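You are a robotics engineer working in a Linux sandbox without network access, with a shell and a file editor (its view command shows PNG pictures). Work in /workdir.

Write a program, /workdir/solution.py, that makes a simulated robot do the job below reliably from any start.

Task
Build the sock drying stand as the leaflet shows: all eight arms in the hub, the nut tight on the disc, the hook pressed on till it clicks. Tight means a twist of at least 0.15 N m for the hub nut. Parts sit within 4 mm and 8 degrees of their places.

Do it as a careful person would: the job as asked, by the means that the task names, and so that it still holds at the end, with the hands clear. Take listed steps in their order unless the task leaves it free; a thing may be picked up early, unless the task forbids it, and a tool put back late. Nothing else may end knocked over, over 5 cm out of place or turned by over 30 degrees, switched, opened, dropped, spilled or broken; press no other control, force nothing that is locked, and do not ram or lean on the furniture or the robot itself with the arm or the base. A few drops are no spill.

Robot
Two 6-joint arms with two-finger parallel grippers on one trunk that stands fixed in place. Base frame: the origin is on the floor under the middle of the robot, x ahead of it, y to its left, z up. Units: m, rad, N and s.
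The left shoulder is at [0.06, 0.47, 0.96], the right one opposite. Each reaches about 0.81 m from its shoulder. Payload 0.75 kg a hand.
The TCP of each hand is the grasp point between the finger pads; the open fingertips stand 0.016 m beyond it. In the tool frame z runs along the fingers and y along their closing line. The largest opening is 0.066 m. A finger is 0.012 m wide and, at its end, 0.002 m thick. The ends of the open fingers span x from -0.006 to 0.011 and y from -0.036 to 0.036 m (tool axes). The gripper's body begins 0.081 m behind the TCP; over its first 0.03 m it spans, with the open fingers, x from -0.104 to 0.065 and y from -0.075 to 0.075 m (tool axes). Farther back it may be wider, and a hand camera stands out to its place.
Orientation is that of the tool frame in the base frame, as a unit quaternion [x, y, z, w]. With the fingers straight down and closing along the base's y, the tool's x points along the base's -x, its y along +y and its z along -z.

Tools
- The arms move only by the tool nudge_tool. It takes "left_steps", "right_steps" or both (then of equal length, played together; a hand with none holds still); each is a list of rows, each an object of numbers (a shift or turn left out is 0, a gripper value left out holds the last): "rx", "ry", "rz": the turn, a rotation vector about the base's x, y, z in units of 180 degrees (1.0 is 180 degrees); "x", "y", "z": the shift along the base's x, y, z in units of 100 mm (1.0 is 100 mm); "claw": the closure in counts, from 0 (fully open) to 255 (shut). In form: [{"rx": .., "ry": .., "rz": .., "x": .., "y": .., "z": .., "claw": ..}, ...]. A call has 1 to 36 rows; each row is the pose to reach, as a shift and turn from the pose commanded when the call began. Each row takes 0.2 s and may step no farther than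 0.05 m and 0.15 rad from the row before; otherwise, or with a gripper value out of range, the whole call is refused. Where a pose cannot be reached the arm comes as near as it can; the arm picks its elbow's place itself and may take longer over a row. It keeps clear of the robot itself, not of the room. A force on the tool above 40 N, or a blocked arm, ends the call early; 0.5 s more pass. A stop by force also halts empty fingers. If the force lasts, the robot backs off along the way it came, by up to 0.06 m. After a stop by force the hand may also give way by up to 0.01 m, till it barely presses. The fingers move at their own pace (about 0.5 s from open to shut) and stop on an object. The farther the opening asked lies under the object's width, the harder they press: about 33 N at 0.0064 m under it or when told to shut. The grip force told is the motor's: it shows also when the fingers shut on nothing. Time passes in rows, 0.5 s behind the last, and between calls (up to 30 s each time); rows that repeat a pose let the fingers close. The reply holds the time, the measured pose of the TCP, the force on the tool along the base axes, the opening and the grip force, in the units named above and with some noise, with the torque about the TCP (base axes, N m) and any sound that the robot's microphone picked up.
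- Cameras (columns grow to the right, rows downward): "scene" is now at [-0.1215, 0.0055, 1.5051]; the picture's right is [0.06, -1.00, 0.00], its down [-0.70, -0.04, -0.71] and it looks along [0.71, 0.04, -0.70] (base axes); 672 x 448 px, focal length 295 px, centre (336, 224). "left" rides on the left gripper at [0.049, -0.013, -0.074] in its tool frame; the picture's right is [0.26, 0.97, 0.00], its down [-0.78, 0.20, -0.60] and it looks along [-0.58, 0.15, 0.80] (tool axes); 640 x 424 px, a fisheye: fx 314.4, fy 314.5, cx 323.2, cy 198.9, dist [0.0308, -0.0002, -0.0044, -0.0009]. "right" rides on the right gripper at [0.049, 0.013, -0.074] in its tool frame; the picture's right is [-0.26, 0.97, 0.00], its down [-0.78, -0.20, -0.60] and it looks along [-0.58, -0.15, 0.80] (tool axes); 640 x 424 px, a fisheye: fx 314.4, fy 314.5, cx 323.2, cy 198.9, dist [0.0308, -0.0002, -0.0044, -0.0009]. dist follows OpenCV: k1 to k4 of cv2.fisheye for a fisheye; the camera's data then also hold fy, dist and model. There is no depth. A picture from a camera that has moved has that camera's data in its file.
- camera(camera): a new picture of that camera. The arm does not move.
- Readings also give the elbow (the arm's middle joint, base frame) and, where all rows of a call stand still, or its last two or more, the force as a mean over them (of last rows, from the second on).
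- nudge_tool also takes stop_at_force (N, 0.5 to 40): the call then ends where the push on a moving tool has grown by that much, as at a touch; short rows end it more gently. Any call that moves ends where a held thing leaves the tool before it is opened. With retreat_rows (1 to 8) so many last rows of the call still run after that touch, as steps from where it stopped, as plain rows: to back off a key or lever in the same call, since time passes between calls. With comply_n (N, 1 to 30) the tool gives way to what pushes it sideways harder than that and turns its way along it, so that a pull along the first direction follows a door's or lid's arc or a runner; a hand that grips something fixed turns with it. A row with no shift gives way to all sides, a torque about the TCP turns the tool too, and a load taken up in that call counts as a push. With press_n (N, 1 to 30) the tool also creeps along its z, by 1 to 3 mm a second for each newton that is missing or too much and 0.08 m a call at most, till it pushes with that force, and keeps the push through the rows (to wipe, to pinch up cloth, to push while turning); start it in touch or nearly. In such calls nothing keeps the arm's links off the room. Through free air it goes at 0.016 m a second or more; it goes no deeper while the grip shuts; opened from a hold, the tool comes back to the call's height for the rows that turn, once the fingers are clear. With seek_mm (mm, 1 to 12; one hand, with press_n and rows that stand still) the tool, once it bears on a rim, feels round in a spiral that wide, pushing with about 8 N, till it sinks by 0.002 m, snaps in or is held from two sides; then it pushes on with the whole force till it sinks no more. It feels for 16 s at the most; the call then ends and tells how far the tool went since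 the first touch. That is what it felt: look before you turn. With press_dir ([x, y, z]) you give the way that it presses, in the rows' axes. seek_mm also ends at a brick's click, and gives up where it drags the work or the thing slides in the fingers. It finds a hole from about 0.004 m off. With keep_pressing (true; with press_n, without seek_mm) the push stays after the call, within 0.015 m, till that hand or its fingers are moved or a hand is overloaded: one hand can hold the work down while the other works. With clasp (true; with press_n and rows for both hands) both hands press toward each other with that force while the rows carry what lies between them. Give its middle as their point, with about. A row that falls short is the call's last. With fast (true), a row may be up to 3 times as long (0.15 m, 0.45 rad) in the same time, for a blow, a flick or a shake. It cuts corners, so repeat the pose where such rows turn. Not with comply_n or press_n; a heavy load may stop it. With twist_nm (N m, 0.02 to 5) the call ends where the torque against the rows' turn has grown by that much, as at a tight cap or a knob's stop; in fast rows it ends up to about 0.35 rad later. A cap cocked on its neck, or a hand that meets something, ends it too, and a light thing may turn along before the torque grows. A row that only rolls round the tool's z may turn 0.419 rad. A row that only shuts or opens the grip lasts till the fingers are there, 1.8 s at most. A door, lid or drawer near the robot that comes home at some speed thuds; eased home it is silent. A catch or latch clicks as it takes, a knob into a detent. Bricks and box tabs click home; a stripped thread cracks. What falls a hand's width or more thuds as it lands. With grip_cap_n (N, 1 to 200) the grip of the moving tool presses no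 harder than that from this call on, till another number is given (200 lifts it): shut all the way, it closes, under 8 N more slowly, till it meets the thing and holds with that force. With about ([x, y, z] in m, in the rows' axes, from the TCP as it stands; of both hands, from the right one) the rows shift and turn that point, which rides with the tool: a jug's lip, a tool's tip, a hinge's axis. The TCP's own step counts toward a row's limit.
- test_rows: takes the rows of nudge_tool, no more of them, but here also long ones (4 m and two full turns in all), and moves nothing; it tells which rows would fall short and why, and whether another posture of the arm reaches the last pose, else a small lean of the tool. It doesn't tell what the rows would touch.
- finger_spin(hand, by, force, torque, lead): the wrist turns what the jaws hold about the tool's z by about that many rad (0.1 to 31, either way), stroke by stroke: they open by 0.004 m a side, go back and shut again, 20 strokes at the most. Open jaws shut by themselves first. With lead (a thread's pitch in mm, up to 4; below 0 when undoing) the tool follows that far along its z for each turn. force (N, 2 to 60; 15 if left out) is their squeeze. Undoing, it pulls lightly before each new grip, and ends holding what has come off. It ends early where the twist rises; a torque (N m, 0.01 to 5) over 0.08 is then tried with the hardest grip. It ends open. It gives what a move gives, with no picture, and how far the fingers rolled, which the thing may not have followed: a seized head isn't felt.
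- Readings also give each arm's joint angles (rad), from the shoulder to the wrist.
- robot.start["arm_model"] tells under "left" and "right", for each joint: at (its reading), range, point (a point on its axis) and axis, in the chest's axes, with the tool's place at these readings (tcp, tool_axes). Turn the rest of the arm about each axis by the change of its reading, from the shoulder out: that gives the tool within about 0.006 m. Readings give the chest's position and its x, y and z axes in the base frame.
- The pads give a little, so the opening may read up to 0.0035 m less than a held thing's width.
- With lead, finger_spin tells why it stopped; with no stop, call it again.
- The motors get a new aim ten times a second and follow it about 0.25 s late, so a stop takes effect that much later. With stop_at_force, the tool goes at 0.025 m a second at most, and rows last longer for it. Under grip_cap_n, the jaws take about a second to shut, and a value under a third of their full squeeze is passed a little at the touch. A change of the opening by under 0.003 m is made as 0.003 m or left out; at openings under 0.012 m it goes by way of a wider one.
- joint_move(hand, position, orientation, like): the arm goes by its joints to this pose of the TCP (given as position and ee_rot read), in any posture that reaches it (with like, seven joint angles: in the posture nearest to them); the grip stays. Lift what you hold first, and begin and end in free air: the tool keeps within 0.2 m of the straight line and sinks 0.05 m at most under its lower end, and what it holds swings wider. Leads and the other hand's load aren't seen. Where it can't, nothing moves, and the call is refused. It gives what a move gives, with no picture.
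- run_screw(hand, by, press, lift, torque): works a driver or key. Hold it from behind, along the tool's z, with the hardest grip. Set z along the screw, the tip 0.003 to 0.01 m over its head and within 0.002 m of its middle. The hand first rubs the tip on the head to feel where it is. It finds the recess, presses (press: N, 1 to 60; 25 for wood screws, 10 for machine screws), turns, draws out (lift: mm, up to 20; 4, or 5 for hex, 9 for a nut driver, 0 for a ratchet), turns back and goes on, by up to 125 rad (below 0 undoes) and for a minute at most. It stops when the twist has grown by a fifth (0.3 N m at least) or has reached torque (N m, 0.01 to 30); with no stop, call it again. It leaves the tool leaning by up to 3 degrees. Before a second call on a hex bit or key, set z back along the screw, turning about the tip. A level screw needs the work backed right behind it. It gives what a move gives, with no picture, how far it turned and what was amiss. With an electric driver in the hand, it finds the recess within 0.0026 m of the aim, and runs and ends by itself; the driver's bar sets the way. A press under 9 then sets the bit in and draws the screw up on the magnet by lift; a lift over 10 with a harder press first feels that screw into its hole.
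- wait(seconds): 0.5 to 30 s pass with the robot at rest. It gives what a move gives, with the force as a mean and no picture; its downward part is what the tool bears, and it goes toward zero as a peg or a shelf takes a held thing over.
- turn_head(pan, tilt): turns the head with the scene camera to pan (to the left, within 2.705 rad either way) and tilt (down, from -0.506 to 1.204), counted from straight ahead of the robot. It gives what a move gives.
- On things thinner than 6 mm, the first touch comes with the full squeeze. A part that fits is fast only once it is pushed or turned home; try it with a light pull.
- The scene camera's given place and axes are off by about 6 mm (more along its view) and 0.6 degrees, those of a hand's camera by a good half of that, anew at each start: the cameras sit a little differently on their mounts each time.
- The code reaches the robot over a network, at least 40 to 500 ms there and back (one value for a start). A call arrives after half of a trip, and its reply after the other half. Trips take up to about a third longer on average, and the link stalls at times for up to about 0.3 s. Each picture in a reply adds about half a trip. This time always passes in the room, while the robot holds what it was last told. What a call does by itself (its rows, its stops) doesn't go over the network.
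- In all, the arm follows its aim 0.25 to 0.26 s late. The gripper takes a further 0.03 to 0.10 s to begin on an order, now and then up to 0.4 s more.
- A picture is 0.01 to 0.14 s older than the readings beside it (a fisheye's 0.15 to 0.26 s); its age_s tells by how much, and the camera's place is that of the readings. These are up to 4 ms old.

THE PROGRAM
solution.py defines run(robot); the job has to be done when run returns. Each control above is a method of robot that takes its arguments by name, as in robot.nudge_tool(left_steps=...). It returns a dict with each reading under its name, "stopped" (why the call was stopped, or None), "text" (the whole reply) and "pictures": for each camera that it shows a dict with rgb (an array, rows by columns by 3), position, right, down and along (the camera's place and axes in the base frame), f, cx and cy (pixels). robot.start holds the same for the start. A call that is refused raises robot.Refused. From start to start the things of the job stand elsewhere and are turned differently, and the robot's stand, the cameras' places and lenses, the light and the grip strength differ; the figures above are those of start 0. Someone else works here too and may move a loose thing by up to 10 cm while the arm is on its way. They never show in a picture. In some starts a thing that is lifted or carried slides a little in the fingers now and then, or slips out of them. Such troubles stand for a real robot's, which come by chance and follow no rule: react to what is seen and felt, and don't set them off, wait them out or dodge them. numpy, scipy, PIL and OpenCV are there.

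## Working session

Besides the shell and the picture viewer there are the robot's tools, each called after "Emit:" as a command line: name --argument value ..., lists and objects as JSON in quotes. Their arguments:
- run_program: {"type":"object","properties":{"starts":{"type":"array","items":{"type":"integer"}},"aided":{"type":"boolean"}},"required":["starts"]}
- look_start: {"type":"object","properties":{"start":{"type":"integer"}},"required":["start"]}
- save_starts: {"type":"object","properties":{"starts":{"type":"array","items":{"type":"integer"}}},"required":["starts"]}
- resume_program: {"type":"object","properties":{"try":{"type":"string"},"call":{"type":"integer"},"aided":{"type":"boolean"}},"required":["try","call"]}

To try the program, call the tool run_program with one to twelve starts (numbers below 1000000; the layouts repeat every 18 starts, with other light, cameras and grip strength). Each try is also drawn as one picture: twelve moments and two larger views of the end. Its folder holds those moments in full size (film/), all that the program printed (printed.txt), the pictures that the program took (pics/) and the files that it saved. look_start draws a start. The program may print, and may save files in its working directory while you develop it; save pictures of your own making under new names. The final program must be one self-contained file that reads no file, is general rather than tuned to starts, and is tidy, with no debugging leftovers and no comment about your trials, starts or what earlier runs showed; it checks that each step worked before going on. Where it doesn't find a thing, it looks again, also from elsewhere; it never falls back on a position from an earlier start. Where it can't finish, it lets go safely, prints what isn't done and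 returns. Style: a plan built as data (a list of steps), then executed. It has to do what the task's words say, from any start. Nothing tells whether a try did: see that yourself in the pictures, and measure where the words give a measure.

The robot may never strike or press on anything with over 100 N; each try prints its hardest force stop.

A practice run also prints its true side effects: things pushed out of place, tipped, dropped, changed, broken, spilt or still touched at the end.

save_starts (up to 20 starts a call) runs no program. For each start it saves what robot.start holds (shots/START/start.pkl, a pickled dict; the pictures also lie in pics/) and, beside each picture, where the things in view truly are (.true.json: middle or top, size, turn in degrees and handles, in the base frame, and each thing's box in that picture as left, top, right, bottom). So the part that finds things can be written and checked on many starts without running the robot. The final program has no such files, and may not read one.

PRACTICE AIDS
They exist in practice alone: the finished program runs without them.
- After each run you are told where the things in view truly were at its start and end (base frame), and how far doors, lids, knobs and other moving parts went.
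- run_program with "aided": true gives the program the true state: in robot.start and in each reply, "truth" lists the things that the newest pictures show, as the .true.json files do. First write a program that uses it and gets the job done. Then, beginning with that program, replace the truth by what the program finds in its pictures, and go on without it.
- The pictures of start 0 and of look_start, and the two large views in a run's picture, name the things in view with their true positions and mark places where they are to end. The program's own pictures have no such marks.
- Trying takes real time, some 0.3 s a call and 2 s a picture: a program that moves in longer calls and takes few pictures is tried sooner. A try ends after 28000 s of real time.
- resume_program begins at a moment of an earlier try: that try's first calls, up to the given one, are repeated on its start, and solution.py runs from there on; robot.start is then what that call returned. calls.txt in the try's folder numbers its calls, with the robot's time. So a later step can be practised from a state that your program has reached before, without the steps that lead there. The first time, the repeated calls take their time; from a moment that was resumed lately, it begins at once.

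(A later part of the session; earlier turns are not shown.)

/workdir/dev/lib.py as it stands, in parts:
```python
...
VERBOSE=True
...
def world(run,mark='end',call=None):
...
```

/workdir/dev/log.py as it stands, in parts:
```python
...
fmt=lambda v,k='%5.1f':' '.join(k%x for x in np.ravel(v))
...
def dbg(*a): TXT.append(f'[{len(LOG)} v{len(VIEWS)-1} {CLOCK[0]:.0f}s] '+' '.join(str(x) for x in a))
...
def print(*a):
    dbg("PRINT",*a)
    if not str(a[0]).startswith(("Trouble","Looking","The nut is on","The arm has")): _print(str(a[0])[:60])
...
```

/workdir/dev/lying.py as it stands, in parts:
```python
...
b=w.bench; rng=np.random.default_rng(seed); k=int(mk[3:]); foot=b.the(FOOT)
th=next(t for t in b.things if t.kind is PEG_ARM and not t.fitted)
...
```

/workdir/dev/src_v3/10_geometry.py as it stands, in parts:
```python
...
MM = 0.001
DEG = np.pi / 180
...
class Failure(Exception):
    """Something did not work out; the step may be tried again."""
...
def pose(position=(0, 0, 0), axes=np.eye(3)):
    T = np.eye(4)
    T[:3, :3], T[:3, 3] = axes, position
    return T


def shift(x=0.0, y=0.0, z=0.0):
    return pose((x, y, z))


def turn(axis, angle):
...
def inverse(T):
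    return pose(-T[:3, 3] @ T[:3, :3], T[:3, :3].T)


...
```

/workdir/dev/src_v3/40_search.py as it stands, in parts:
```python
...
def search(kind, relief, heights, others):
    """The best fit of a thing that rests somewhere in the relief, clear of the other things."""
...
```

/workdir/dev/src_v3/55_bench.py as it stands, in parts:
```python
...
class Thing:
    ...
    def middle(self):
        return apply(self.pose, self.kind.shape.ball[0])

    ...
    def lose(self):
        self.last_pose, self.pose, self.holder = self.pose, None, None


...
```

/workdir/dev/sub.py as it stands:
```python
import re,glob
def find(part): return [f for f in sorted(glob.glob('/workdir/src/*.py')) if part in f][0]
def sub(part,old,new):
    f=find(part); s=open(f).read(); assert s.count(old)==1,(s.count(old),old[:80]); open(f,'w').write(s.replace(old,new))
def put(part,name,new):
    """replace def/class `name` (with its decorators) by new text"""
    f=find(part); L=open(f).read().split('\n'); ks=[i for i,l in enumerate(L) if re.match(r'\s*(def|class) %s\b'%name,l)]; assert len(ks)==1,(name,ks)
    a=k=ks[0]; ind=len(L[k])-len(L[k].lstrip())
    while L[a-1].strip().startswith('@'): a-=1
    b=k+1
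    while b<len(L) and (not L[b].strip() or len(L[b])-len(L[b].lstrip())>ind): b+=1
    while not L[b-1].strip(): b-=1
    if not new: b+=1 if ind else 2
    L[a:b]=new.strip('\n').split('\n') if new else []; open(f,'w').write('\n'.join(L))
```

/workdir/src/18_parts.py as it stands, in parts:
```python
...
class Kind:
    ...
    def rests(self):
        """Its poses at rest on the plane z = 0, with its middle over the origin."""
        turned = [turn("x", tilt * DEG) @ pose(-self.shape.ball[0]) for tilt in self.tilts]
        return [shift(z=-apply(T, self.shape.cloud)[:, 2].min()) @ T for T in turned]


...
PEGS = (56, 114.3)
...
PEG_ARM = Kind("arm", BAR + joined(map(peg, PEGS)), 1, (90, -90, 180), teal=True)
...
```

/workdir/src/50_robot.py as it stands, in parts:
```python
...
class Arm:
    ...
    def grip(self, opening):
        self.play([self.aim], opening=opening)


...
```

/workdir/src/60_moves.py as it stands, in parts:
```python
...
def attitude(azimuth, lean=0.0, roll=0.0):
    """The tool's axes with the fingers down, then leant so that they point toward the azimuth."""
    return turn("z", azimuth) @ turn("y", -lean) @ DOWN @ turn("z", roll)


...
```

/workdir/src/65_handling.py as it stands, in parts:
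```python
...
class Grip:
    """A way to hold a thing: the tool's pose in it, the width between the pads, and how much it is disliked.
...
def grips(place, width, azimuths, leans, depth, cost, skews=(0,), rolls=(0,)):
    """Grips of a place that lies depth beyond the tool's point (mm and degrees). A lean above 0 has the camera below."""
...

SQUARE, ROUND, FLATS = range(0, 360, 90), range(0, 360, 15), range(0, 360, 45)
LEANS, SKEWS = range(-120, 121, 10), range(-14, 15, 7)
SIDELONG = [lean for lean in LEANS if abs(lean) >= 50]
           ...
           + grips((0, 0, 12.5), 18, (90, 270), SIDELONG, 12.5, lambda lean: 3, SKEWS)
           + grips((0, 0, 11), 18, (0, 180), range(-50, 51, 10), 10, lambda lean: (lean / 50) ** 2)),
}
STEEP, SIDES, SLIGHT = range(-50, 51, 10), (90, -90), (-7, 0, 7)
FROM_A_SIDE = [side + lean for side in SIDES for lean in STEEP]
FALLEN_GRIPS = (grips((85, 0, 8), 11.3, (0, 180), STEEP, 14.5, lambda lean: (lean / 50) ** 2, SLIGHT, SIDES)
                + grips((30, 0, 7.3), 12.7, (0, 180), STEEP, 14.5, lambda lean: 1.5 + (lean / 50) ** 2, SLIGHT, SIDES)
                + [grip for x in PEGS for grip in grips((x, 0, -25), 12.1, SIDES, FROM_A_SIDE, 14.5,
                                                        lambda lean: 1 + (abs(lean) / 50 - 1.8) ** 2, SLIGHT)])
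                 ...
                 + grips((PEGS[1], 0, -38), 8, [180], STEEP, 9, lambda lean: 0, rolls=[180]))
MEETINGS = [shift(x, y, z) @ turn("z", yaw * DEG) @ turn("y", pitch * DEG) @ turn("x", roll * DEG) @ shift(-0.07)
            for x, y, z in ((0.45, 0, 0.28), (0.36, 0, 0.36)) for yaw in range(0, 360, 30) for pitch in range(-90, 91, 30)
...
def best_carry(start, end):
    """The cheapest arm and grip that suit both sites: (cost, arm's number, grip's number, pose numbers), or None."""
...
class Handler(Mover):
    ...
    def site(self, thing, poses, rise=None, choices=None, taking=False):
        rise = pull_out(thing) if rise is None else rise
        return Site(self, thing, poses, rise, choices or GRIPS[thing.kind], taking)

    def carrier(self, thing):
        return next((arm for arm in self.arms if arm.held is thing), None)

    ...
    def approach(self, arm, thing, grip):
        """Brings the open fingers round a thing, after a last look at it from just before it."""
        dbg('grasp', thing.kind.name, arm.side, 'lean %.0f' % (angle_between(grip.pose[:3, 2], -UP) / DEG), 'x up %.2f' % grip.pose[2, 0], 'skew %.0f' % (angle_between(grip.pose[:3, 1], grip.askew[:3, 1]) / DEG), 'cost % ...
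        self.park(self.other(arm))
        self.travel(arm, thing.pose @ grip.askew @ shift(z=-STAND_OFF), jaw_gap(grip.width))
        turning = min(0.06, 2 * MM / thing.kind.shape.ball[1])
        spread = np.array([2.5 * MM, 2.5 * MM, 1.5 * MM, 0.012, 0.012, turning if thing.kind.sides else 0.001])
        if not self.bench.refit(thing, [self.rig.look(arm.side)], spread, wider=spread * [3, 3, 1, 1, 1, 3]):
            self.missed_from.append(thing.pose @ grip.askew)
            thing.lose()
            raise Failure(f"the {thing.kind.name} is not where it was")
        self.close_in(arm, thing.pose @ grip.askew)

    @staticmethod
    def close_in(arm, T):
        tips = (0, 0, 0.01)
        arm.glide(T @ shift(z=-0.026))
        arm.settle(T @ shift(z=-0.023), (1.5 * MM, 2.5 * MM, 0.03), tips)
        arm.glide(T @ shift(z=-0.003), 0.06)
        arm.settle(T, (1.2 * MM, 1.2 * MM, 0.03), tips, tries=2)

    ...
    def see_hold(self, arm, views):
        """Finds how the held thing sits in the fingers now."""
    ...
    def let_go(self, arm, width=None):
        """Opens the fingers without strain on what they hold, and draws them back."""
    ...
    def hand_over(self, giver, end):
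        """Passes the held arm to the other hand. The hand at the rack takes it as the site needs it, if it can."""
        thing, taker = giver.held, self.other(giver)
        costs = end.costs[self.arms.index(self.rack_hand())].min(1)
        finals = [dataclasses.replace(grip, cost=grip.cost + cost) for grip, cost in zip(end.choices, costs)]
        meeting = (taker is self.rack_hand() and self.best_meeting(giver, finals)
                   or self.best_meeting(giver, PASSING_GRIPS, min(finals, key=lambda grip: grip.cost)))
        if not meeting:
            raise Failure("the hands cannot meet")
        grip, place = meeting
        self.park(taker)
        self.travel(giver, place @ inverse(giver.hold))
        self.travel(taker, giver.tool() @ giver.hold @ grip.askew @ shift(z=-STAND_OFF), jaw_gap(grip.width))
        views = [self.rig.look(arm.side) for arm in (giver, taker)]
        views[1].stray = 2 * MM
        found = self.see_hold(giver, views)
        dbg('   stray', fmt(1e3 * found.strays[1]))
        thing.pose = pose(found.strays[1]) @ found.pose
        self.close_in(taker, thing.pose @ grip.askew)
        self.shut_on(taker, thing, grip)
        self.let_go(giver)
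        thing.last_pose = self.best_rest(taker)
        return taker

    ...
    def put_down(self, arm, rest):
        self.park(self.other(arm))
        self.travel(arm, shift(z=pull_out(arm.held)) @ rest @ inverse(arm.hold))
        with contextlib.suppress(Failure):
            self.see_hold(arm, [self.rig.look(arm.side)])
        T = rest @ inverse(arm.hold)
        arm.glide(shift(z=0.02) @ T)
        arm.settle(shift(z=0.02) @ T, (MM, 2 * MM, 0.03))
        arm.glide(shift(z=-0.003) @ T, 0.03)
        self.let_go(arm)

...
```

View /tmp/m.png

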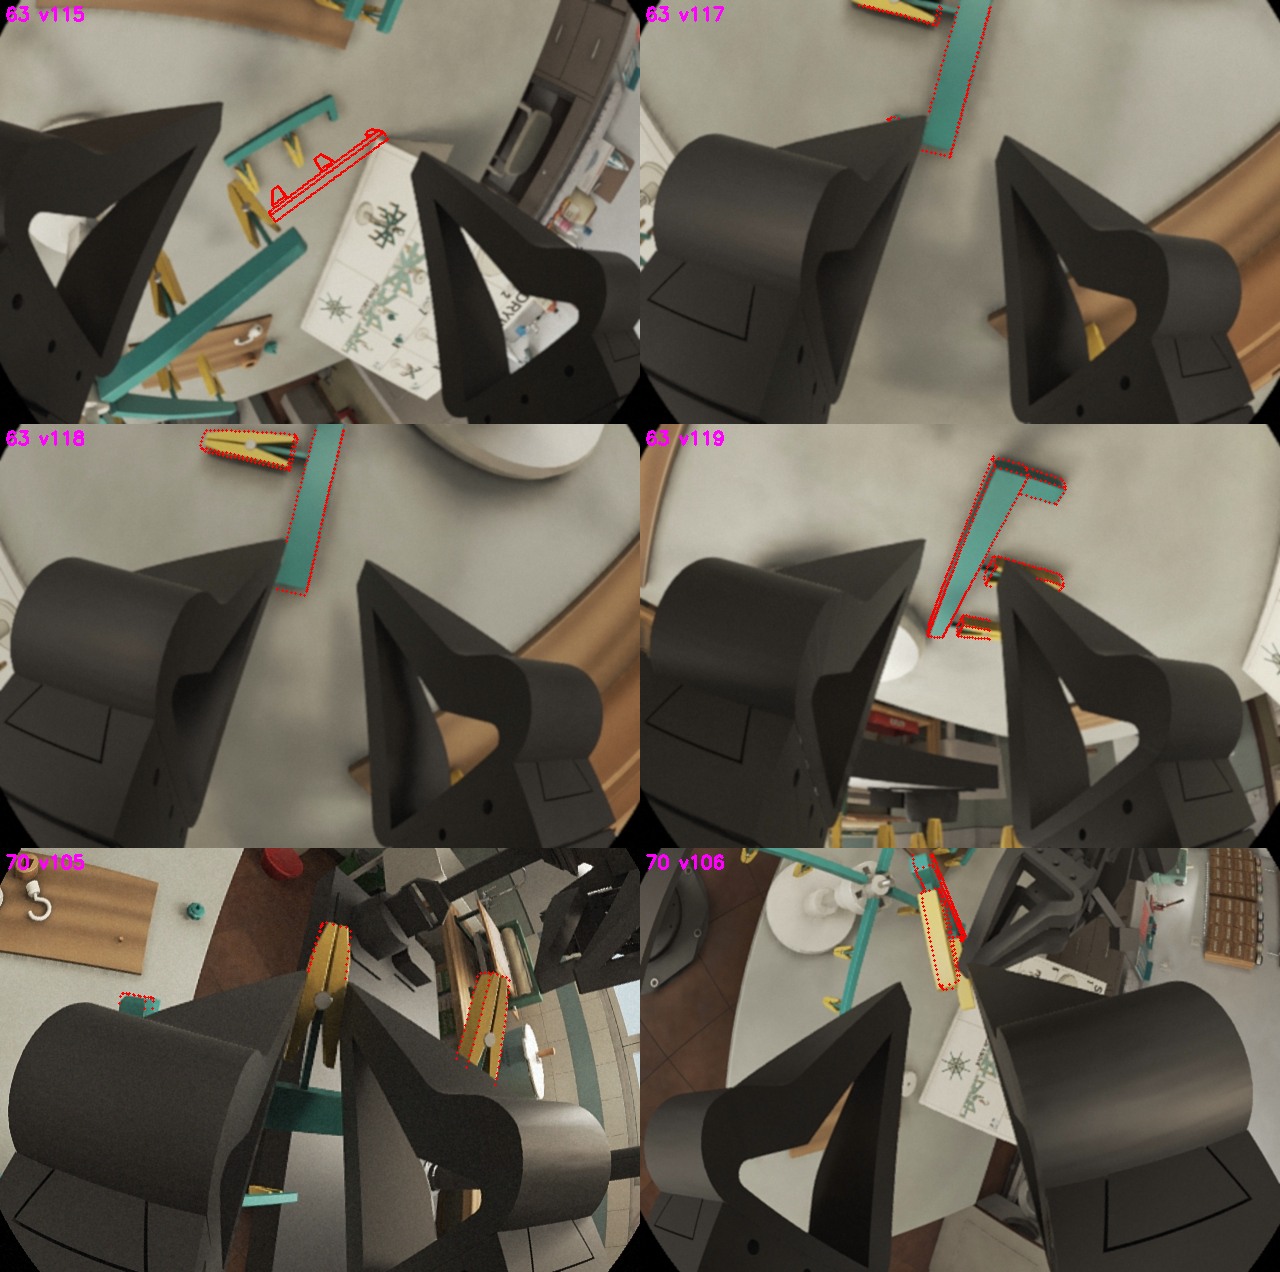

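```bash
cd /workdir && grep -l "did not close" runs/*/dbg.txt runs/*/printed.txt; cat > /tmp/ed6.py <<'EOF'
exec(open('/workdir/dev/sub.py').read())
s=open(find('65_')).read()
a=s.index('STEEP, SIDES, SLIGHT = '); b=s.index('MEETINGS = ')
s=s[:a]+'''FALLEN_GRIPS = (fallen_grips((85, 0, 8), 11.3, 0, 0) + fallen_grips((30, 0, 7.3), 12.7, 0, 1.5)
                + fallen_grips((PEGS[0], 0, -25), 12.5, 90, 1) + fallen_grips((PEGS[1], 0, -25), 12.5, 90, 1))
PASSING_GRIPS = (grips((85, 0, 8), 11.3, (180,), STEEP, 11, lambda lean: 0, rolls=(90, -90))
                 + grips((PEGS[0], 0, -38), 8, (0, 180), STEEP, 9, lambda lean: 0, rolls=(180,))
                 + grips((PEGS[1], 0, -38), 8, (180,), STEEP, 9, lambda lean: 0, rolls=(180,)))
'''+s[b:]
open(find('65_'),'w').write(s)
sub('65_','''SQUARE, ROUND, FLATS =''','''def fallen_grips(place, width, azimuth, cost):
    """Grips of an arm that lies on either side, with the fingertips just over the table. They may come at it slewed."""
    def tool(side, slew, lean):
        return (pose(np.multiply(place, MM)) @ turn("x", side * DEG) @ attitude((azimuth + slew) * DEG, lean * DEG)
                @ shift(z=-14.5 * MM))

    return [Grip(tool(side, half, lean), width * MM, cost + (lean / 50) ** 2 + (slew / 20) ** 2, tool(side, half + slew, lean))
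            for side, half, lean, slew in itertools.product((90, -90), (0, 180), STEEP, range(-22, 23, 11))]


SQUARE, ROUND, FLATS =''')
sub('65_','LEANS, SKEWS = range(-120, 121, 10), range(-14, 15, 7)','LEANS, STEEP, SKEWS = range(-120, 121, 10), range(-50, 51, 10), range(-14, 15, 7)')
sub('65_','(0, 180), range(-50, 51, 10), 10,','(0, 180), STEEP, 10,')
sub('65_','''        found = self.see_hold(giver, views)
        dbg('   stray', fmt(1e3 * found.strays[1]))
        thing.pose = pose(found.strays[1]) @ found.pose
''','''        with contextlib.suppress(Failure):
            found = self.see_hold(giver, views)
            dbg('   stray', fmt(1e3 * found.strays[1]))
            thing.pose = pose(found.strays[1]) @ found.pose
''')
sub('65_','''        turning = min(0.06,''','''        expected, turning = thing.middle, min(0.06,''')
sub('65_','''        self.close_in(arm, thing.pose @ grip.askew)

''','''        if np.linalg.norm(thing.middle - expected) > 0.02:
            raise Failure(f"the {thing.kind.name} has moved")
        self.close_in(arm, thing.pose @ grip.askew)

''')
EOF
python3 /tmp/ed6.py; sed -n '/    def approach/,/    def take/p' src/65_handling.py
python3 - <<'EOF'
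import glob,re,numpy as np
big=[]
for f in sorted(glob.glob('/workdir/runs/0[345]*/dbg.txt')):
    L=open(f).read().split('\n'); st=0
    for l in L:
        if ' grasp ' in l: st=1
        elif st and 'refit' in l:
            st=0; m=re.search(r'refit (\w+) m (\S+) s (\S+) +(\S+) +(\S+) +(\S+)',l); d=np.linalg.norm([float(x) for x in m.groups()[3:]])
            if d>12 and float(m[2])>=0.3: big.append((f.split('/')[3],m[1],m[2],m[3],round(d)))
print(big)
EOF
```

```text
runs/035_start50/dbg.txt
runs/053_start63/dbg.txt
    def approach(self, arm, thing, grip):
        """Brings the open fingers round a thing, after a last look at it from just before it."""
        dbg('grasp', thing.kind.name, arm.side, 'lean %.0f' % (angle_between(grip.pose[:3, 2], -UP) / DEG), 'x up %.2f' % grip.pose[2, 0], 'skew %.0f' % (angle_between(grip.pose[:3, 1], grip.askew[:3, 1]) / DEG), 'cost %.1f' % grip.cost)
        self.park(self.other(arm))
        self.travel(arm, thing.pose @ grip.askew @ shift(z=-STAND_OFF), jaw_gap(grip.width))
        expected, turning = thing.middle, min(0.06, 2 * MM / thing.kind.shape.ball[1])
        spread = np.array([2.5 * MM, 2.5 * MM, 1.5 * MM, 0.012, 0.012, turning if thing.kind.sides else 0.001])
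        if not self.bench.refit(thing, [self.rig.look(arm.side)], spread, wider=spread * [3, 3, 1, 1, 1, 3]):
            self.missed_from.append(thing.pose @ grip.askew)
            thing.lose()
            raise Failure(f"the {thing.kind.name} is not where it was")
        if np.linalg.norm(thing.middle - expected) > 0.02:
            raise Failure(f"the {thing.kind.name} has moved")
        self.close_in(arm, thing.pose @ grip.askew)

    @staticmethod
    def close_in(arm, T):
        tips = (0, 0, 0.01)
        arm.glide(T @ shift(z=-0.026))
        arm.settle(T @ shift(z=-0.023), (1.5 * MM, 2.5 * MM, 0.03), tips)
        arm.glide(T @ shift(z=-0.003), 0.06)
        arm.settle(T, (1.2 * MM, 1.2 * MM, 0.03), tips, tries=2)

    def shut_on(self, arm, thing, grip):
        T = thing.pose @ grip.askew
        arm.grip(0)
        dbg('   shut', arm.opening(), arm.reading('grip_force'), fmt(1e3 * between(T, arm.tool())))
        if not -4 * MM < arm.opening() - grip.width < 3 * MM:
            self.let_go(arm, grip.width)
            raise Failure(f"the fingers did not close on the {thing.kind.name}")
        off_centre = between(np.eye(4), inverse(T) @ arm.tool()) * [1, 0, 1, 0, 1, 0]
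        arm.held, arm.hold, arm.width = thing, inverse(grip.pose @ nudged(np.eye(4), off_centre)), arm.opening()
        arm.makeshift = grip in FALLEN_GRIPS + PASSING_GRIPS

    def grasp(self, arm, thing, grip):
        self.approach(arm, thing, grip)
        self.shut_on(arm, thing, grip)
        thing.last_pose, thing.holder = thing.pose, None

    def take(self, arm, thing, grip):
[('030_start12', 'arm', '0.67', '33', 13), ('033_start42', 'nut', '0.32', '41', 12), ('052_start61', 'arm', '0.38', '35', 13), ('052_start87', 'arm', '0.38', '26', 17), ('053_start63', 'arm', '0.48', '78', 68)]
```

```bash
cd /workdir && cat > /tmp/ed7.py <<'EOF'
exec(open('/workdir/dev/sub.py').read())
sub('65_','''            self.let_go(arm, grip.width)
            raise Failure(f"the fingers''','''            self.let_go(arm, grip.width)
            if not self.carrier(thing):
                thing.lose()
            raise Failure(f"the fingers''')
sub('65_','thing.last_pose, thing.holder = thing.pose, None','thing.last_pose, thing.holder = thing.pose @ grip.askew @ inverse(grip.pose), None')
EOF
python3 /tmp/ed7.py; nproc
cat > /tmp/x2.py <<'EOF'
exec(open('/workdir/dev/lib.py').read()); VERBOSE=False
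for run,c,yaw in (('053_start64',(0.6,0.025),-8),('053_start70',(0.604,0.085),-119)):
    w=world(run,'arm4'); b=w.bench; th=min((t for t in b.things if t.kind is PEG_ARM and not t.fitted),key=lambda t:abs(t.middle[0]-0.5))
    for r in (0,1):
        th.pose=shift(*c,b.height)@turn('z',yaw*DEG)@PEG_ARM.rests[r]; t0=time.time()
        s=w.site(th,[th.pose],choices=FALLEN_GRIPS,taking=True); n=np.isfinite(s.costs).sum(); print(run,r,n,best_carry(s,s),'%.0fs'%(time.time()-t0))
EOF
python3 /tmp/x2.py
(python3 dev/lying.py 039_start63 arm4 2 > /tmp/l2 2>&1 & python3 dev/lying.py 039_start64 arm7 3 > /tmp/l3 2>&1; wait); cat /tmp/l[23] | sed 's/ dip [-0-9,]* z0...//g'| cut -c1-170
```

```text
2
053_start64 0 4 None 0s
053_start64 1 12 None 0s
053_start70 0 28 None 0s
053_start70 1 34 None 0s
039_start63 arm4 foot [0.347  0.0412]
 288  183 l56x 7.5 > r113y 1.1 gap 26 > l21y 2.4 gap 80 3s
  21 -143 r84z 0.7 > l21y 2.2 gap 17 2s
 173  116 l56x 3.1 > r114y 1.0 gap 27 > l21y 2.6 gap 68 3s
 195   14 l56x 5.9 > r112y 1.1 gap 30 > l21y 1.9 gap 79 3s
 -44 -110 r86z 1.8 > l21y 1.3 gap 45 3s
 -17 -121 r56x 2.4 > l21y 2.0 gap 20 3s
 229 -107 r56x 3.5 > l22y 4.1 gap 10 2s
 -25 -155 r85z 0.3 > l21y 1.2 gap 31 2s
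 211 -129 r86z 2.3 > l21y 1.1 gap 48 2s
 120  105  NO PICK 267
039_start64 arm7 foot [0.3854 0.0597]
 327 -408 r56x 3.5 > l20y 1.9 gap 20 2s
 -37 -138 r29z 6.6 > l112y 1.0 gap 66 > r58y 0.9 gap 31 > l20y 1.7 gap 32 8s
 153  -31  NO PICK 56
  94   94 l114x 4.8 > r58y 1.3 gap 24 > l20y 1.7 gap 35 5s
-102 -127 r114x 3.0 > l58y 1.1 gap 30 > r112y 0.9 gap 33 > l19y 1.5 gap 78 8s
 408  240  NO PICK 0
 219 -172 r114x 3.4 > l19y 1.3 gap 61 2s
 -89 -187 r84z 2.9 > l20y 2.3 gap 15 4s
 -76 -130 r86z 1.9 > l20y 0.9 gap 35 3s
 118  -93  NO PICK 123
```

```bash
cd /workdir && cat build.sh && ls src dev && wc -l src/*.py && tail -20 dev/droplying.py
```

```text
#!/bin/sh
cd /workdir
if [ -n "$1" ]; then cat src/*.py dev/log.py "$@" > solution.py; else cat src/*.py | grep -v '^ *dbg(' > solution.py; fi
python3 -m py_compile solution.py
dev:
after.sh
base0.py
calib.py
calls.py
cam0.py
cams.py
drop.py
droplying.py
e1.py
e10.py
e11.py
e2.py
e3.py
e4.py
e5.py
e6.py
e7.py
e8.py
e9.py
final_v1.py
final_v2.py
final_v3.py
fitkin.py
fits.py
foot.py
go.py
ho.sh
kin0.py
lag.py
layouts.py
lib.py
log.py
lying.py
models.py
own.py
replay.py
resume.py
sfm.py
slide.py
src_v3
state.py
sub.py
sum.py
surveys.py
t50.py
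t51.py
t52.py
t53.py
teal.py
twists.py
unused.py
yaws.py

src:
10_geometry.py
15_shapes.py
18_parts.py
20_pictures.py
30_calibration.py
35_fitting.py
40_search.py
50_robot.py
55_bench.py
60_moves.py
65_handling.py
70_building.py
90_plan.py
   128 src/10_geometry.py
   153 src/15_shapes.py
    73 src/18_parts.py
    59 src/20_pictures.py
    90 src/30_calibration.py
   153 src/35_fitting.py
   232 src/40_search.py
   283 src/50_robot.py
   203 src/55_bench.py
   207 src/60_moves.py
   406 src/65_handling.py
   406 src/70_building.py
    40 src/90_plan.py
  2433 total
_take=Handler.take; _dropped=set(); _rng=np.random.default_rng()
def _take_and_drop(self,arm,thing,grip):
    _take(self,arm,thing,grip)
    if thing in _dropped or thing.kind is not PEG_ARM: return
    _dropped.add(thing)
    if len(_dropped) not in DROPS: return
    b=self.bench; spots,_=self.free_spots(thing,0.045); foot=b.the(FOOT).middle
    spots=spots[(b.inset(spots)>0.075)&(np.linalg.norm(spots-foot,axis=1)<0.24)]
    for _ in range(300 if len(spots) else 0):
        T=pose(_rng.choice(spots))@shift(z=0.075)@turn('z',_rng.uniform(0,6.3))@turn('x',_rng.choice([-0.4,0.4]))@shift(-0.065)@inverse(arm.hold)
        q=arm.solve(T)
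        if q is not None and arm.strain(T)<2 and self.room(arm,q,0.02,b.bodies())>0.012:
            self.travel(arm,T); dbg('TESTDROP',fmt(1e3*apply(T@arm.hold,[0.06,0,0]))); arm.grip(0.025); self.back_off(arm,-0.04*T[:3,2]); arm.hold=shift(z=0.04)@arm.hold; raise Failure('test drop')
Handler.take=_take_and_drop
DROPS=(1,3,5,6,8); UNTIL='arm8'
```

```bash
cd /workdir && cat src/65_handling.py
```

```text
# ---------------------------------------------------------------- taking and putting down

@dataclasses.dataclass(eq=False)
class Grip:
    """A way to hold a thing: the tool's pose in it, the width between the pads, and how much it is disliked.

    Far off, the fingers may come at it a little askew; the thing then rights itself between them."""
    pose: np.ndarray
    width: float
    cost: float
    askew: np.ndarray = None


def grips(place, width, azimuths, leans, depth, cost, skews=(0,), rolls=(0,)):
    """Grips of a place that lies depth beyond the tool's point (mm and degrees). A lean above 0 has the camera below."""
    def tool(azimuth, lean, roll):
        return (pose(np.multiply(place, MM)) @ turn("z", azimuth * DEG) @ turn("x", roll * DEG)
                @ attitude(0, lean * DEG) @ shift(z=-depth * MM))

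    return [Grip(tool(azimuth, lean, roll), width * MM, cost(lean) + (skew / 7) ** 2, tool(azimuth, lean, roll + skew))
            for azimuth, lean, skew, roll in itertools.product(azimuths, leans, skews, rolls)]


def fallen_grips(place, width, azimuth, cost):
    """Grips of an arm that lies on either side, with the fingertips just over the table. They may come at it slewed."""
    def tool(side, slew, lean):
        return (pose(np.multiply(place, MM)) @ turn("x", side * DEG) @ attitude((azimuth + slew) * DEG, lean * DEG)
                @ shift(z=-14.5 * MM))

    return [Grip(tool(side, half, lean), width * MM, cost + (lean / 50) ** 2 + (slew / 20) ** 2, tool(side, half + slew, lean))
            for side, half, lean, slew in itertools.product((90, -90), (0, 180), STEEP, range(-22, 23, 11))]


SQUARE, ROUND, FLATS = range(0, 360, 90), range(0, 360, 15), range(0, 360, 45)
LEANS, STEEP, SKEWS = range(-120, 121, 10), range(-50, 51, 10), range(-14, 15, 7)
SIDELONG = [lean for lean in LEANS if abs(lean) >= 50]
SEEN_END_ON = -30
GRIPS = {
    FOOT: grips((0, 0, 44), 40, ROUND, (-60, -50, -40, 40, 50, 60), 4, lambda lean: 0),
    POLE: (grips((0, 0, 130), 16, SQUARE, LEANS, 3,
                 lambda lean: ((lean + 25) / 90) ** 2 + (lean > 10 or lean == SEEN_END_ON))
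           + grips((0, 0, 125), 16, SQUARE, SIDELONG, 10, lambda lean: 0.5 + ((lean + 25) / 90) ** 2)
           + grips((0, 0, 95), 16, SQUARE, SIDELONG, 12, lambda lean: 0.7 + ((lean + 25) / 90) ** 2, SKEWS)),
    HUB: grips((0, 0, 50), 58, ROUND, LEANS, 3, lambda lean: ((lean + 15) / 70) ** 2),
    PEG_ARM: grips((20, 0, 8), 8, (0,), range(-50, 51, 5), 9, lambda lean: (lean / 40) ** 2, (-9, -6, -3, 0, 3, 6, 9)),
    DISC: grips((0, 0, 6.5), 54, ROUND, range(-60, 61, 5), 12, lambda lean: (lean / 50) ** 2),
    NUT: grips((0, 0, 10), 29, FLATS, LEANS, 10, lambda lean: (lean / 50) ** 2),
    HOOK: (grips((0, 0, 12.5), 18, (90, 270), SIDELONG, 11.5, lambda lean: ((abs(lean) - 60) / 50) ** 2)
           + grips((0, 0, 12.5), 18, (90, 270), SIDELONG, 12.5, lambda lean: 3, SKEWS)
           + grips((0, 0, 11), 18, (0, 180), STEEP, 10, lambda lean: (lean / 50) ** 2)),
}
FALLEN_GRIPS = (fallen_grips((85, 0, 8), 11.3, 0, 0) + fallen_grips((30, 0, 7.3), 12.7, 0, 1.5)
                + fallen_grips((PEGS[0], 0, -25), 12.5, 90, 1) + fallen_grips((PEGS[1], 0, -25), 12.5, 90, 1))
PASSING_GRIPS = (grips((85, 0, 8), 11.3, (180,), STEEP, 11, lambda lean: 0, rolls=(90, -90))
                 + grips((PEGS[0], 0, -38), 8, (0, 180), STEEP, 9, lambda lean: 0, rolls=(180,))
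                 + grips((PEGS[1], 0, -38), 8, (180,), STEEP, 9, lambda lean: 0, rolls=(180,)))
MEETINGS = [shift(x, y, z) @ turn("z", yaw * DEG) @ turn("y", pitch * DEG) @ turn("x", roll * DEG) @ shift(-0.07)
            for x, y, z in ((0.45, 0, 0.28), (0.36, 0, 0.36)) for yaw in range(0, 360, 30) for pitch in range(-90, 91, 30)
            for roll in range(0, 360, 20)]
STAND_OFF = 0.045


def pull_out(thing):
    """How far a thing is lifted straight up when it is taken."""
    return {FOOT: 0.0, POLE: 0.055, HUB: 0.048, PEG_ARM: 0.07}.get(thing.kind, 0.03)


def jaw_gap(width):
    """How far the fingers open to go round something of this width."""
    return min(1.3 * width + 0.01, OPEN)


class Site:
    """Poses at which a thing is to be taken or left, and what each grip of each arm costs there."""

    def __init__(self, mover, thing, poses, rise, choices, taking):
        self.mover, self.thing, self.poses, self.choices = mover, thing, poses, choices
        tools = np.array(poses) @ np.array([grip.askew if taking else grip.pose for grip in choices])[:, None]
        self.tools = np.array([tools, tools @ shift(z=-STAND_OFF), shift(z=rise) @ tools])
        low = (tools[..., 2, :3] @ PALM.corners.T).min(-1) + tools[..., 2, 3] < mover.bench.height + 6 * MM
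        self.costs = np.array([arm.strain(self.tools).max(0) + np.where(low, np.inf, 0) for arm in mover.arms])
        self.costs += 0.5 * taking * sum(np.linalg.norm(tools - T, axis=(2, 3)) < 0.4 for T in mover.missed_from)
        self.checked = np.zeros(self.costs.shape, bool)

    def check(self, index):
        """Adds to a cost how tight the place is for the hand. Tells whether that had been done already."""
        if self.checked[index]:
            return True
        arm, grip, bench = self.mover.arms[index[0]], self.choices[index[1]], self.mover.bench
        others, own = bench.bodies(self.thing), [(self.thing.kind.shape, self.poses[index[2]])]
        postures = [arm.bodies(arm.solve(T), jaw_gap(grip.width)) for T in self.tools[:, index[1], index[2]]]
        fingers = min(bench.room(bodies[:2], others, 0.004) for bodies in postures)
        rest = min([bench.room(bodies[2:4], others, clearance(bodies[:3], bodies[4:])) for bodies in postures]
                   + [clearance(postures[0][2:3], own)])
        cramped = fingers < -1.5 * MM or rest < 6 * MM
        self.costs[index] += np.inf if cramped else 0.3 * np.exp(-fingers / MM) + 3 * np.exp(-rest / 0.008)
        self.checked[index] = True
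        return False


def best_carry(start, end):
    """The cheapest arm and grip that suit both sites: (cost, arm's number, grip's number, pose numbers), or None."""
    liking = np.array([grip.cost for grip in start.choices])
    while True:
        total = liking + start.costs.min(2) + end.costs.min(2)
        way = np.unravel_index(total.argmin(), total.shape)
        if not np.isfinite(total[way]):
            return None
        picks = [site.costs[way].argmin() for site in (start, end)]
        if start.check((*way, picks[0])) and end.check((*way, picks[1])):
            return total[way], *way, picks


class Handler(Mover):
    """Takes things, carries them and puts them down."""

    def site(self, thing, poses, rise=None, choices=None, taking=False):
        rise = pull_out(thing) if rise is None else rise
        return Site(self, thing, poses, rise, choices or GRIPS[thing.kind], taking)

    def carrier(self, thing):
        return next((arm for arm in self.arms if arm.held is thing), None)

    def source(self, thing):
        return self.site(thing, [thing.pose], taking=True)

    def approach(self, arm, thing, grip):
        """Brings the open fingers round a thing, after a last look at it from just before it."""
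        dbg('grasp', thing.kind.name, arm.side, 'lean %.0f' % (angle_between(grip.pose[:3, 2], -UP) / DEG), 'x up %.2f' % grip.pose[2, 0], 'skew %.0f' % (angle_between(grip.pose[:3, 1], grip.askew[:3, 1]) / DEG), 'cost %.1f' % grip.cost)
        self.park(self.other(arm))
        self.travel(arm, thing.pose @ grip.askew @ shift(z=-STAND_OFF), jaw_gap(grip.width))
        expected, turning = thing.middle, min(0.06, 2 * MM / thing.kind.shape.ball[1])
        spread = np.array([2.5 * MM, 2.5 * MM, 1.5 * MM, 0.012, 0.012, turning if thing.kind.sides else 0.001])
        if not self.bench.refit(thing, [self.rig.look(arm.side)], spread, wider=spread * [3, 3, 1, 1, 1, 3]):
            self.missed_from.append(thing.pose @ grip.askew)
            thing.lose()
            raise Failure(f"the {thing.kind.name} is not where it was")
        if np.linalg.norm(thing.middle - expected) > 0.02:
            raise Failure(f"the {thing.kind.name} has moved")
        self.close_in(arm, thing.pose @ grip.askew)

    @staticmethod
    def close_in(arm, T):
        tips = (0, 0, 0.01)
        arm.glide(T @ shift(z=-0.026))
        arm.settle(T @ shift(z=-0.023), (1.5 * MM, 2.5 * MM, 0.03), tips)
        arm.glide(T @ shift(z=-0.003), 0.06)
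        arm.settle(T, (1.2 * MM, 1.2 * MM, 0.03), tips, tries=2)

    def shut_on(self, arm, thing, grip):
        T = thing.pose @ grip.askew
        arm.grip(0)
        dbg('   shut', arm.opening(), arm.reading('grip_force'), fmt(1e3 * between(T, arm.tool())))
        if not -4 * MM < arm.opening() - grip.width < 3 * MM:
            self.let_go(arm, grip.width)
            if not self.carrier(thing):
                thing.lose()
            raise Failure(f"the fingers did not close on the {thing.kind.name}")
        off_centre = between(np.eye(4), inverse(T) @ arm.tool()) * [1, 0, 1, 0, 1, 0]
        arm.held, arm.hold, arm.width = thing, inverse(grip.pose @ nudged(np.eye(4), off_centre)), arm.opening()
        arm.makeshift = grip in FALLEN_GRIPS + PASSING_GRIPS

    def grasp(self, arm, thing, grip):
        self.approach(arm, thing, grip)
        self.shut_on(arm, thing, grip)
        thing.last_pose, thing.holder = thing.pose @ grip.askew @ inverse(grip.pose), None

    def take(self, arm, thing, grip):
        """Grasps a thing and lifts it: straight up or, near the table's edge, away from that as far as the way is clear."""
        self.grasp(arm, thing, grip)
        low, high = (shift(z=height) @ arm.tool() for height in (0.012, pull_out(thing)))
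        edge = max(self.bench.rim, key=lambda side: side @ np.r_[thing.middle[:2], 1])
        for inward in np.arange(0.12 - self.bench.inset(thing.middle), 0.03, -0.02) if thing.kind is not PEG_ARM else ():
            way = between(low, shift(*-inward * edge[:2]) @ high)
            path = [arm.solve(nudged(low, share * way)) for share in np.linspace(0, 1, 7)]
            if all(q is not None and self.room(arm, q, arm.opening(), self.bench.bodies()) > 3 * MM for q in path):
                dbg('   inward', inward)
                arm.play(arm.aims(path), 0.08)
                return
        arm.glide(high, 0.07)

    def see_hold(self, arm, views):
        """Finds how the held thing sits in the fingers now."""
        thing, tool = arm.held, views[0].tool
        thing.pose, pads = tool @ arm.hold, tool @ shift(z=0.008)
        if thing.kind is POLE:
            self.bench.find_slide(thing, views, pads)
        snug, slid = [MM, 0.5 * MM, MM, 0.01, 0.02, 0.01], [5 * MM, 0.5 * MM, 5 * MM, 0.015, 0.14, 0.015]
        found = not arm.has_slipped() and self.bench.refit(thing, views, snug, pads, wider=slid)
        if not found:
            arm.width = None
            raise Failure(f"the {thing.kind.name} is not to be seen in the fingers")
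        arm.hold = inverse(tool) @ thing.pose
        return found

    def let_go(self, arm, width=None):
        """Opens the fingers without strain on what they hold, and draws them back."""
        if arm.held:
            arm.held.pose = arm.tool() @ arm.hold
        gap = jaw_gap(width or arm.opening())
        arm.held = None
        arm.relax(gap)
        self.back_off(arm, -STAND_OFF * arm.tool()[:3, 2])

    @staticmethod
    def back_off(arm, way):
        """Moves the tool straight along this way, as far as the arm reaches."""
        goals = [pose(share * way) @ arm.tool() for share in (1, 0.7, 0.45)]
        arm.glide(next((T for T in goals if arm.solve(T) is not None), arm.tool()))

    def free_spots(self, thing, radius, overhang=0.0):
        """Places of the table at which a disc of this radius lies clear of the rest, with the gap that is left."""
        bench = self.bench
        spots = np.array([(x, y, bench.height) for x in np.arange(0.24, 0.7, 0.005) for y in np.arange(-0.6, 0.6, 0.005)])
        gaps = bench.inset(spots) + overhang
        for shape, T in bench.bodies(thing):
            gaps = np.minimum(gaps, footprint_gap(shape, T, spots))
        return spots[gaps > radius], gaps[gaps > radius] - radius

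    def choose_top(self, pole, end):
        """The pole's ends are alike. Its top is the one by which it is best carried to the site, or else best taken."""
        def costs(T):
            start = self.site(pole, [T], taking=True)
            return [carry[0] if carry else np.inf for carry in (best_carry(start, end), best_carry(start, start))]

        pole.pose = min((pole.pose, pole.pose @ END_FOR_END), key=costs)

    def fetch(self, thing, goals, rise):
        """Takes a thing so that it can be brought to one of the goals, by way of the table if need be.

        An arm that has fallen over is taken anyhow, to be handed over afterwards."""
        for _ in range(3):
            if thing.pose is None:
                self.seek(thing)
            end = self.site(thing, goals, rise)
            if thing.kind is POLE:
                self.choose_top(thing, end)
            start = self.source(thing)
            direct = best_carry(start, end)
            dbg('fetch', thing.kind.name, direct)
            relay = None if direct and direct[0] < 3 else self.best_relay(thing, end)
            if direct and (not relay or direct[0] < relay[0] + 2):
                self.take(self.arms[direct[1]], thing, start.choices[direct[2]])
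                return self.arms[direct[1]]
            if not relay:
                break
            _, arm, grip, rest = relay
            self.take(arm, thing, grip)
            self.put_down(arm, rest)
        start = self.site(thing, [thing.pose], choices=FALLEN_GRIPS, taking=True)
        pick = thing.kind is PEG_ARM and best_carry(start, start)
        dbg('pick', pick)
        if not pick:
            thing.lose()
            raise Failure(f"no grip brings the {thing.kind.name} to its place")
        self.take(self.arms[pick[1]], thing, start.choices[pick[2]])
        return self.arms[pick[1]]

    def best_meeting(self, giver, choices, *later_grips):
        """How the other hand best takes the held thing in the air, leaving room for later grips: (grip, pose), or None."""
        poses, hold = shift(z=self.bench.height) @ MEETINGS, Grip(inverse(giver.hold), giver.opening(), 0)
        given, taken = (self.site(giver.held, poses, 0, some) for some in ([hold], choices))
        hands = [body for grip in (hold, *later_grips) for body in hand_bodies(grip.pose, jaw_gap(grip.width))]
        gaps = np.array([[clearance(hand_bodies(grip.pose, jaw_gap(grip.width)), hands)] for grip in choices])
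        awkward = (np.where(gaps > 8 * MM, 6 * np.exp(-gaps / 0.012), np.inf) + [[grip.cost] for grip in choices]
                   + sum((1 + site.tools[0, ..., 2, 2]) ** 2 for site in (given, taken)))
        side = self.arms.index(giver)
        while True:
            total = given.costs[side] + taken.costs[1 - side] + awkward
            number, k = np.unravel_index(total.argmin(), total.shape)
            if not np.isfinite(total[number, k]):
                return None
            if given.check((side, 0, k)) and taken.check((1 - side, number, k)):
                dbg('meeting', '%.1f' % total[number, k], 'gap %.0f' % (1e3 * gaps[number, 0]), fmt(1e3 * choices[number].pose[:3, 3]))
                return choices[number], poses[k]

    def hand_over(self, giver, end):
        """Passes the held arm to the other hand. The hand at the rack takes it as the site needs it, if it can."""
        thing, taker = giver.held, self.other(giver)
        costs = end.costs[self.arms.index(self.rack_hand())].min(1)
        finals = [dataclasses.replace(grip, cost=grip.cost + cost) for grip, cost in zip(end.choices, costs)]
        meeting = (taker is self.rack_hand() and self.best_meeting(giver, finals)
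                   or self.best_meeting(giver, PASSING_GRIPS, min(finals, key=lambda grip: grip.cost)))
        if not meeting:
            raise Failure("the hands cannot meet")
        grip, place = meeting
        self.park(taker)
        self.travel(giver, place @ inverse(giver.hold))
        self.travel(taker, giver.tool() @ giver.hold @ grip.askew @ shift(z=-STAND_OFF), jaw_gap(grip.width))
        views = [self.rig.look(arm.side) for arm in (giver, taker)]
        views[1].stray = 2 * MM
        with contextlib.suppress(Failure):
            found = self.see_hold(giver, views)
            dbg('   stray', fmt(1e3 * found.strays[1]))
            thing.pose = pose(found.strays[1]) @ found.pose
        self.close_in(taker, thing.pose @ grip.askew)
        self.shut_on(taker, thing, grip)
        self.let_go(giver)
        thing.last_pose = self.best_rest(taker)
        return taker

    def resting_poses(self, thing):
        """Poses in which a thing may be left for a while: away from tall things, handy for both arms or for one."""
        if thing.kind is PEG_ARM and not any(arm.held and arm.makeshift for arm in self.arms):
            return [T for _, T in self.bench.holders(thing)]
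        spots, gaps = self.free_spots(thing, thing.kind.shape.ball[1] + 0.012)
        awkward, chosen = -np.minimum(gaps, 0.05), []
        for shape, T in self.bench.bodies(thing):
            if apply(T, shape.corners)[:, 2].max() > self.bench.height + 0.08:
                awkward = np.maximum(awkward, 0.2 - 2 * footprint_gap(shape, T, spots))
        reaches = [np.abs(np.linalg.norm((spots - arm.shoulder[:3, 3])[:, :2], axis=1) - 0.4) for arm in self.arms]
        for count, reach in zip((4, 6, 8), (np.maximum(*reaches), *reaches)):
            for spot in spots[np.argsort(reach + awkward)]:
                if len(chosen) < count and all(np.linalg.norm(spot - other) > 0.06 for other in chosen):
                    chosen.append(spot)
        rests = thing.kind.rests[{POLE: slice(1, 2), HOOK: slice(2), NUT: slice(2), PEG_ARM: slice(3)}.get(thing.kind, slice(1))]
        return [pose(spot) @ turn("z", yaw * DEG) @ rest for spot in chosen for yaw in range(0, 360, 20) for rest in rests]

    def best_relay(self, thing, end):
        """The best way to put a thing down so that it can be taken anew for the site: (cost, arm, grip, pose)."""
        start, rests = self.source(thing), self.resting_poses(thing)
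        leave = retake = self.site(thing, rests)
        while True:
            legs = [(np.array([grip.cost for grip in far.choices]) + far.costs.min(2))[..., None] + near.costs
                    for near, far in ((leave, start), (retake, end))]
            total = sum(leg.min((0, 1)) for leg in legs)
            k = total.argmin()
            if not np.isfinite(total[k]):
                return None
            first, second = (np.unravel_index(leg[..., k].argmin(), leg.shape[:2]) for leg in legs)
            if (start.check((*first, 0)) and end.check((*second, end.costs[second].argmin()))
                    and leave.check((*first, k)) and retake.check((*second, k))):
                dbg('relay', total[k], first, second, fmt(rests[k][:3, 3] * 1e3))
                return total[k], self.arms[first[0]], start.choices[first[1]], rests[k]

    def put_down(self, arm, rest):
        self.park(self.other(arm))
        self.travel(arm, shift(z=pull_out(arm.held)) @ rest @ inverse(arm.hold))
        with contextlib.suppress(Failure):
            self.see_hold(arm, [self.rig.look(arm.side)])
        T = rest @ inverse(arm.hold)
        arm.glide(shift(z=0.02) @ T)
        arm.settle(shift(z=0.02) @ T, (MM, 2 * MM, 0.03))
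        arm.glide(shift(z=-0.003) @ T, 0.03)
        self.let_go(arm)

    def best_rest(self, arm):
        """Where to put the held thing down: in a free place or where it was taken, whichever suits its hold best."""
        rests = self.resting_poses(arm.held) + [arm.held.last_pose]
        return rests[self.best_place(arm, rests)]

    def lay_aside(self, arm):
        try:
            self.put_down(arm, self.best_rest(arm))
        except Failure:
            arm.width = None
            raise

    def best_place(self, arm, poses, rise=None):
        """The number of the pose to which the held thing is brought most easily."""
        site = self.site(arm.held, poses, rise, [Grip(inverse(arm.hold), arm.opening(), 0)])
        site.costs[self.arms.index(self.other(arm))] = np.inf
        carry = best_carry(site, site)
        if not carry:
            raise Failure(f"the {arm.held.kind.name} cannot be placed as it is held")
        return carry[3][0]

    def give_up(self, arm):
        """Gives up a thing that has slipped. If it still hangs in the fingers, it is set down where it was taken."""
        thing, tool = arm.held, arm.tool()
        thing.pose = tool @ arm.hold
        if arm.opening() > 2 * MM:
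            slide = max(apply(thing.pose, thing.kind.shape.corners)[:, 2].max() - tool[2, 3], 0) + 0.005
            arm.hold = inverse(tool) @ shift(z=-slide) @ thing.pose
            self.travel(arm, shift(z=pull_out(thing)) @ thing.last_pose @ inverse(arm.hold))
            arm.sink(pull_out(thing) + slide + 0.005)
            self.let_go(arm)
        arm.held = None
        thing.lose()

    def clear_hands(self):
        self.recover(empty_handed=True)
        for arm in self.arms:
            self.park(arm)

    def recover(self, empty_handed):
        """After a failure: frees the hands from where they are, and notes what has slipped out of them."""
        for arm in self.arms:
            if not arm.in_step:
                arm.jump(arm.joints())
            if arm.held:
                arm.grip(0)
            if arm.has_slipped():
                print(f"The {arm.held.kind.name} has slipped.")
                self.give_up(arm)
            hand = arm.bodies()[:4] + self.bench.load(arm)
            if self.bench.room(hand, self.bench.bodies()) < 0.01 < clearance(hand, self.bench.fixed):
                with contextlib.suppress(Failure):
                    if arm.held:
                        self.back_off(arm, 0.06 * UP)
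                    else:
                        self.let_go(arm)
            if arm.held and empty_handed:
                self.lay_aside(arm)
```

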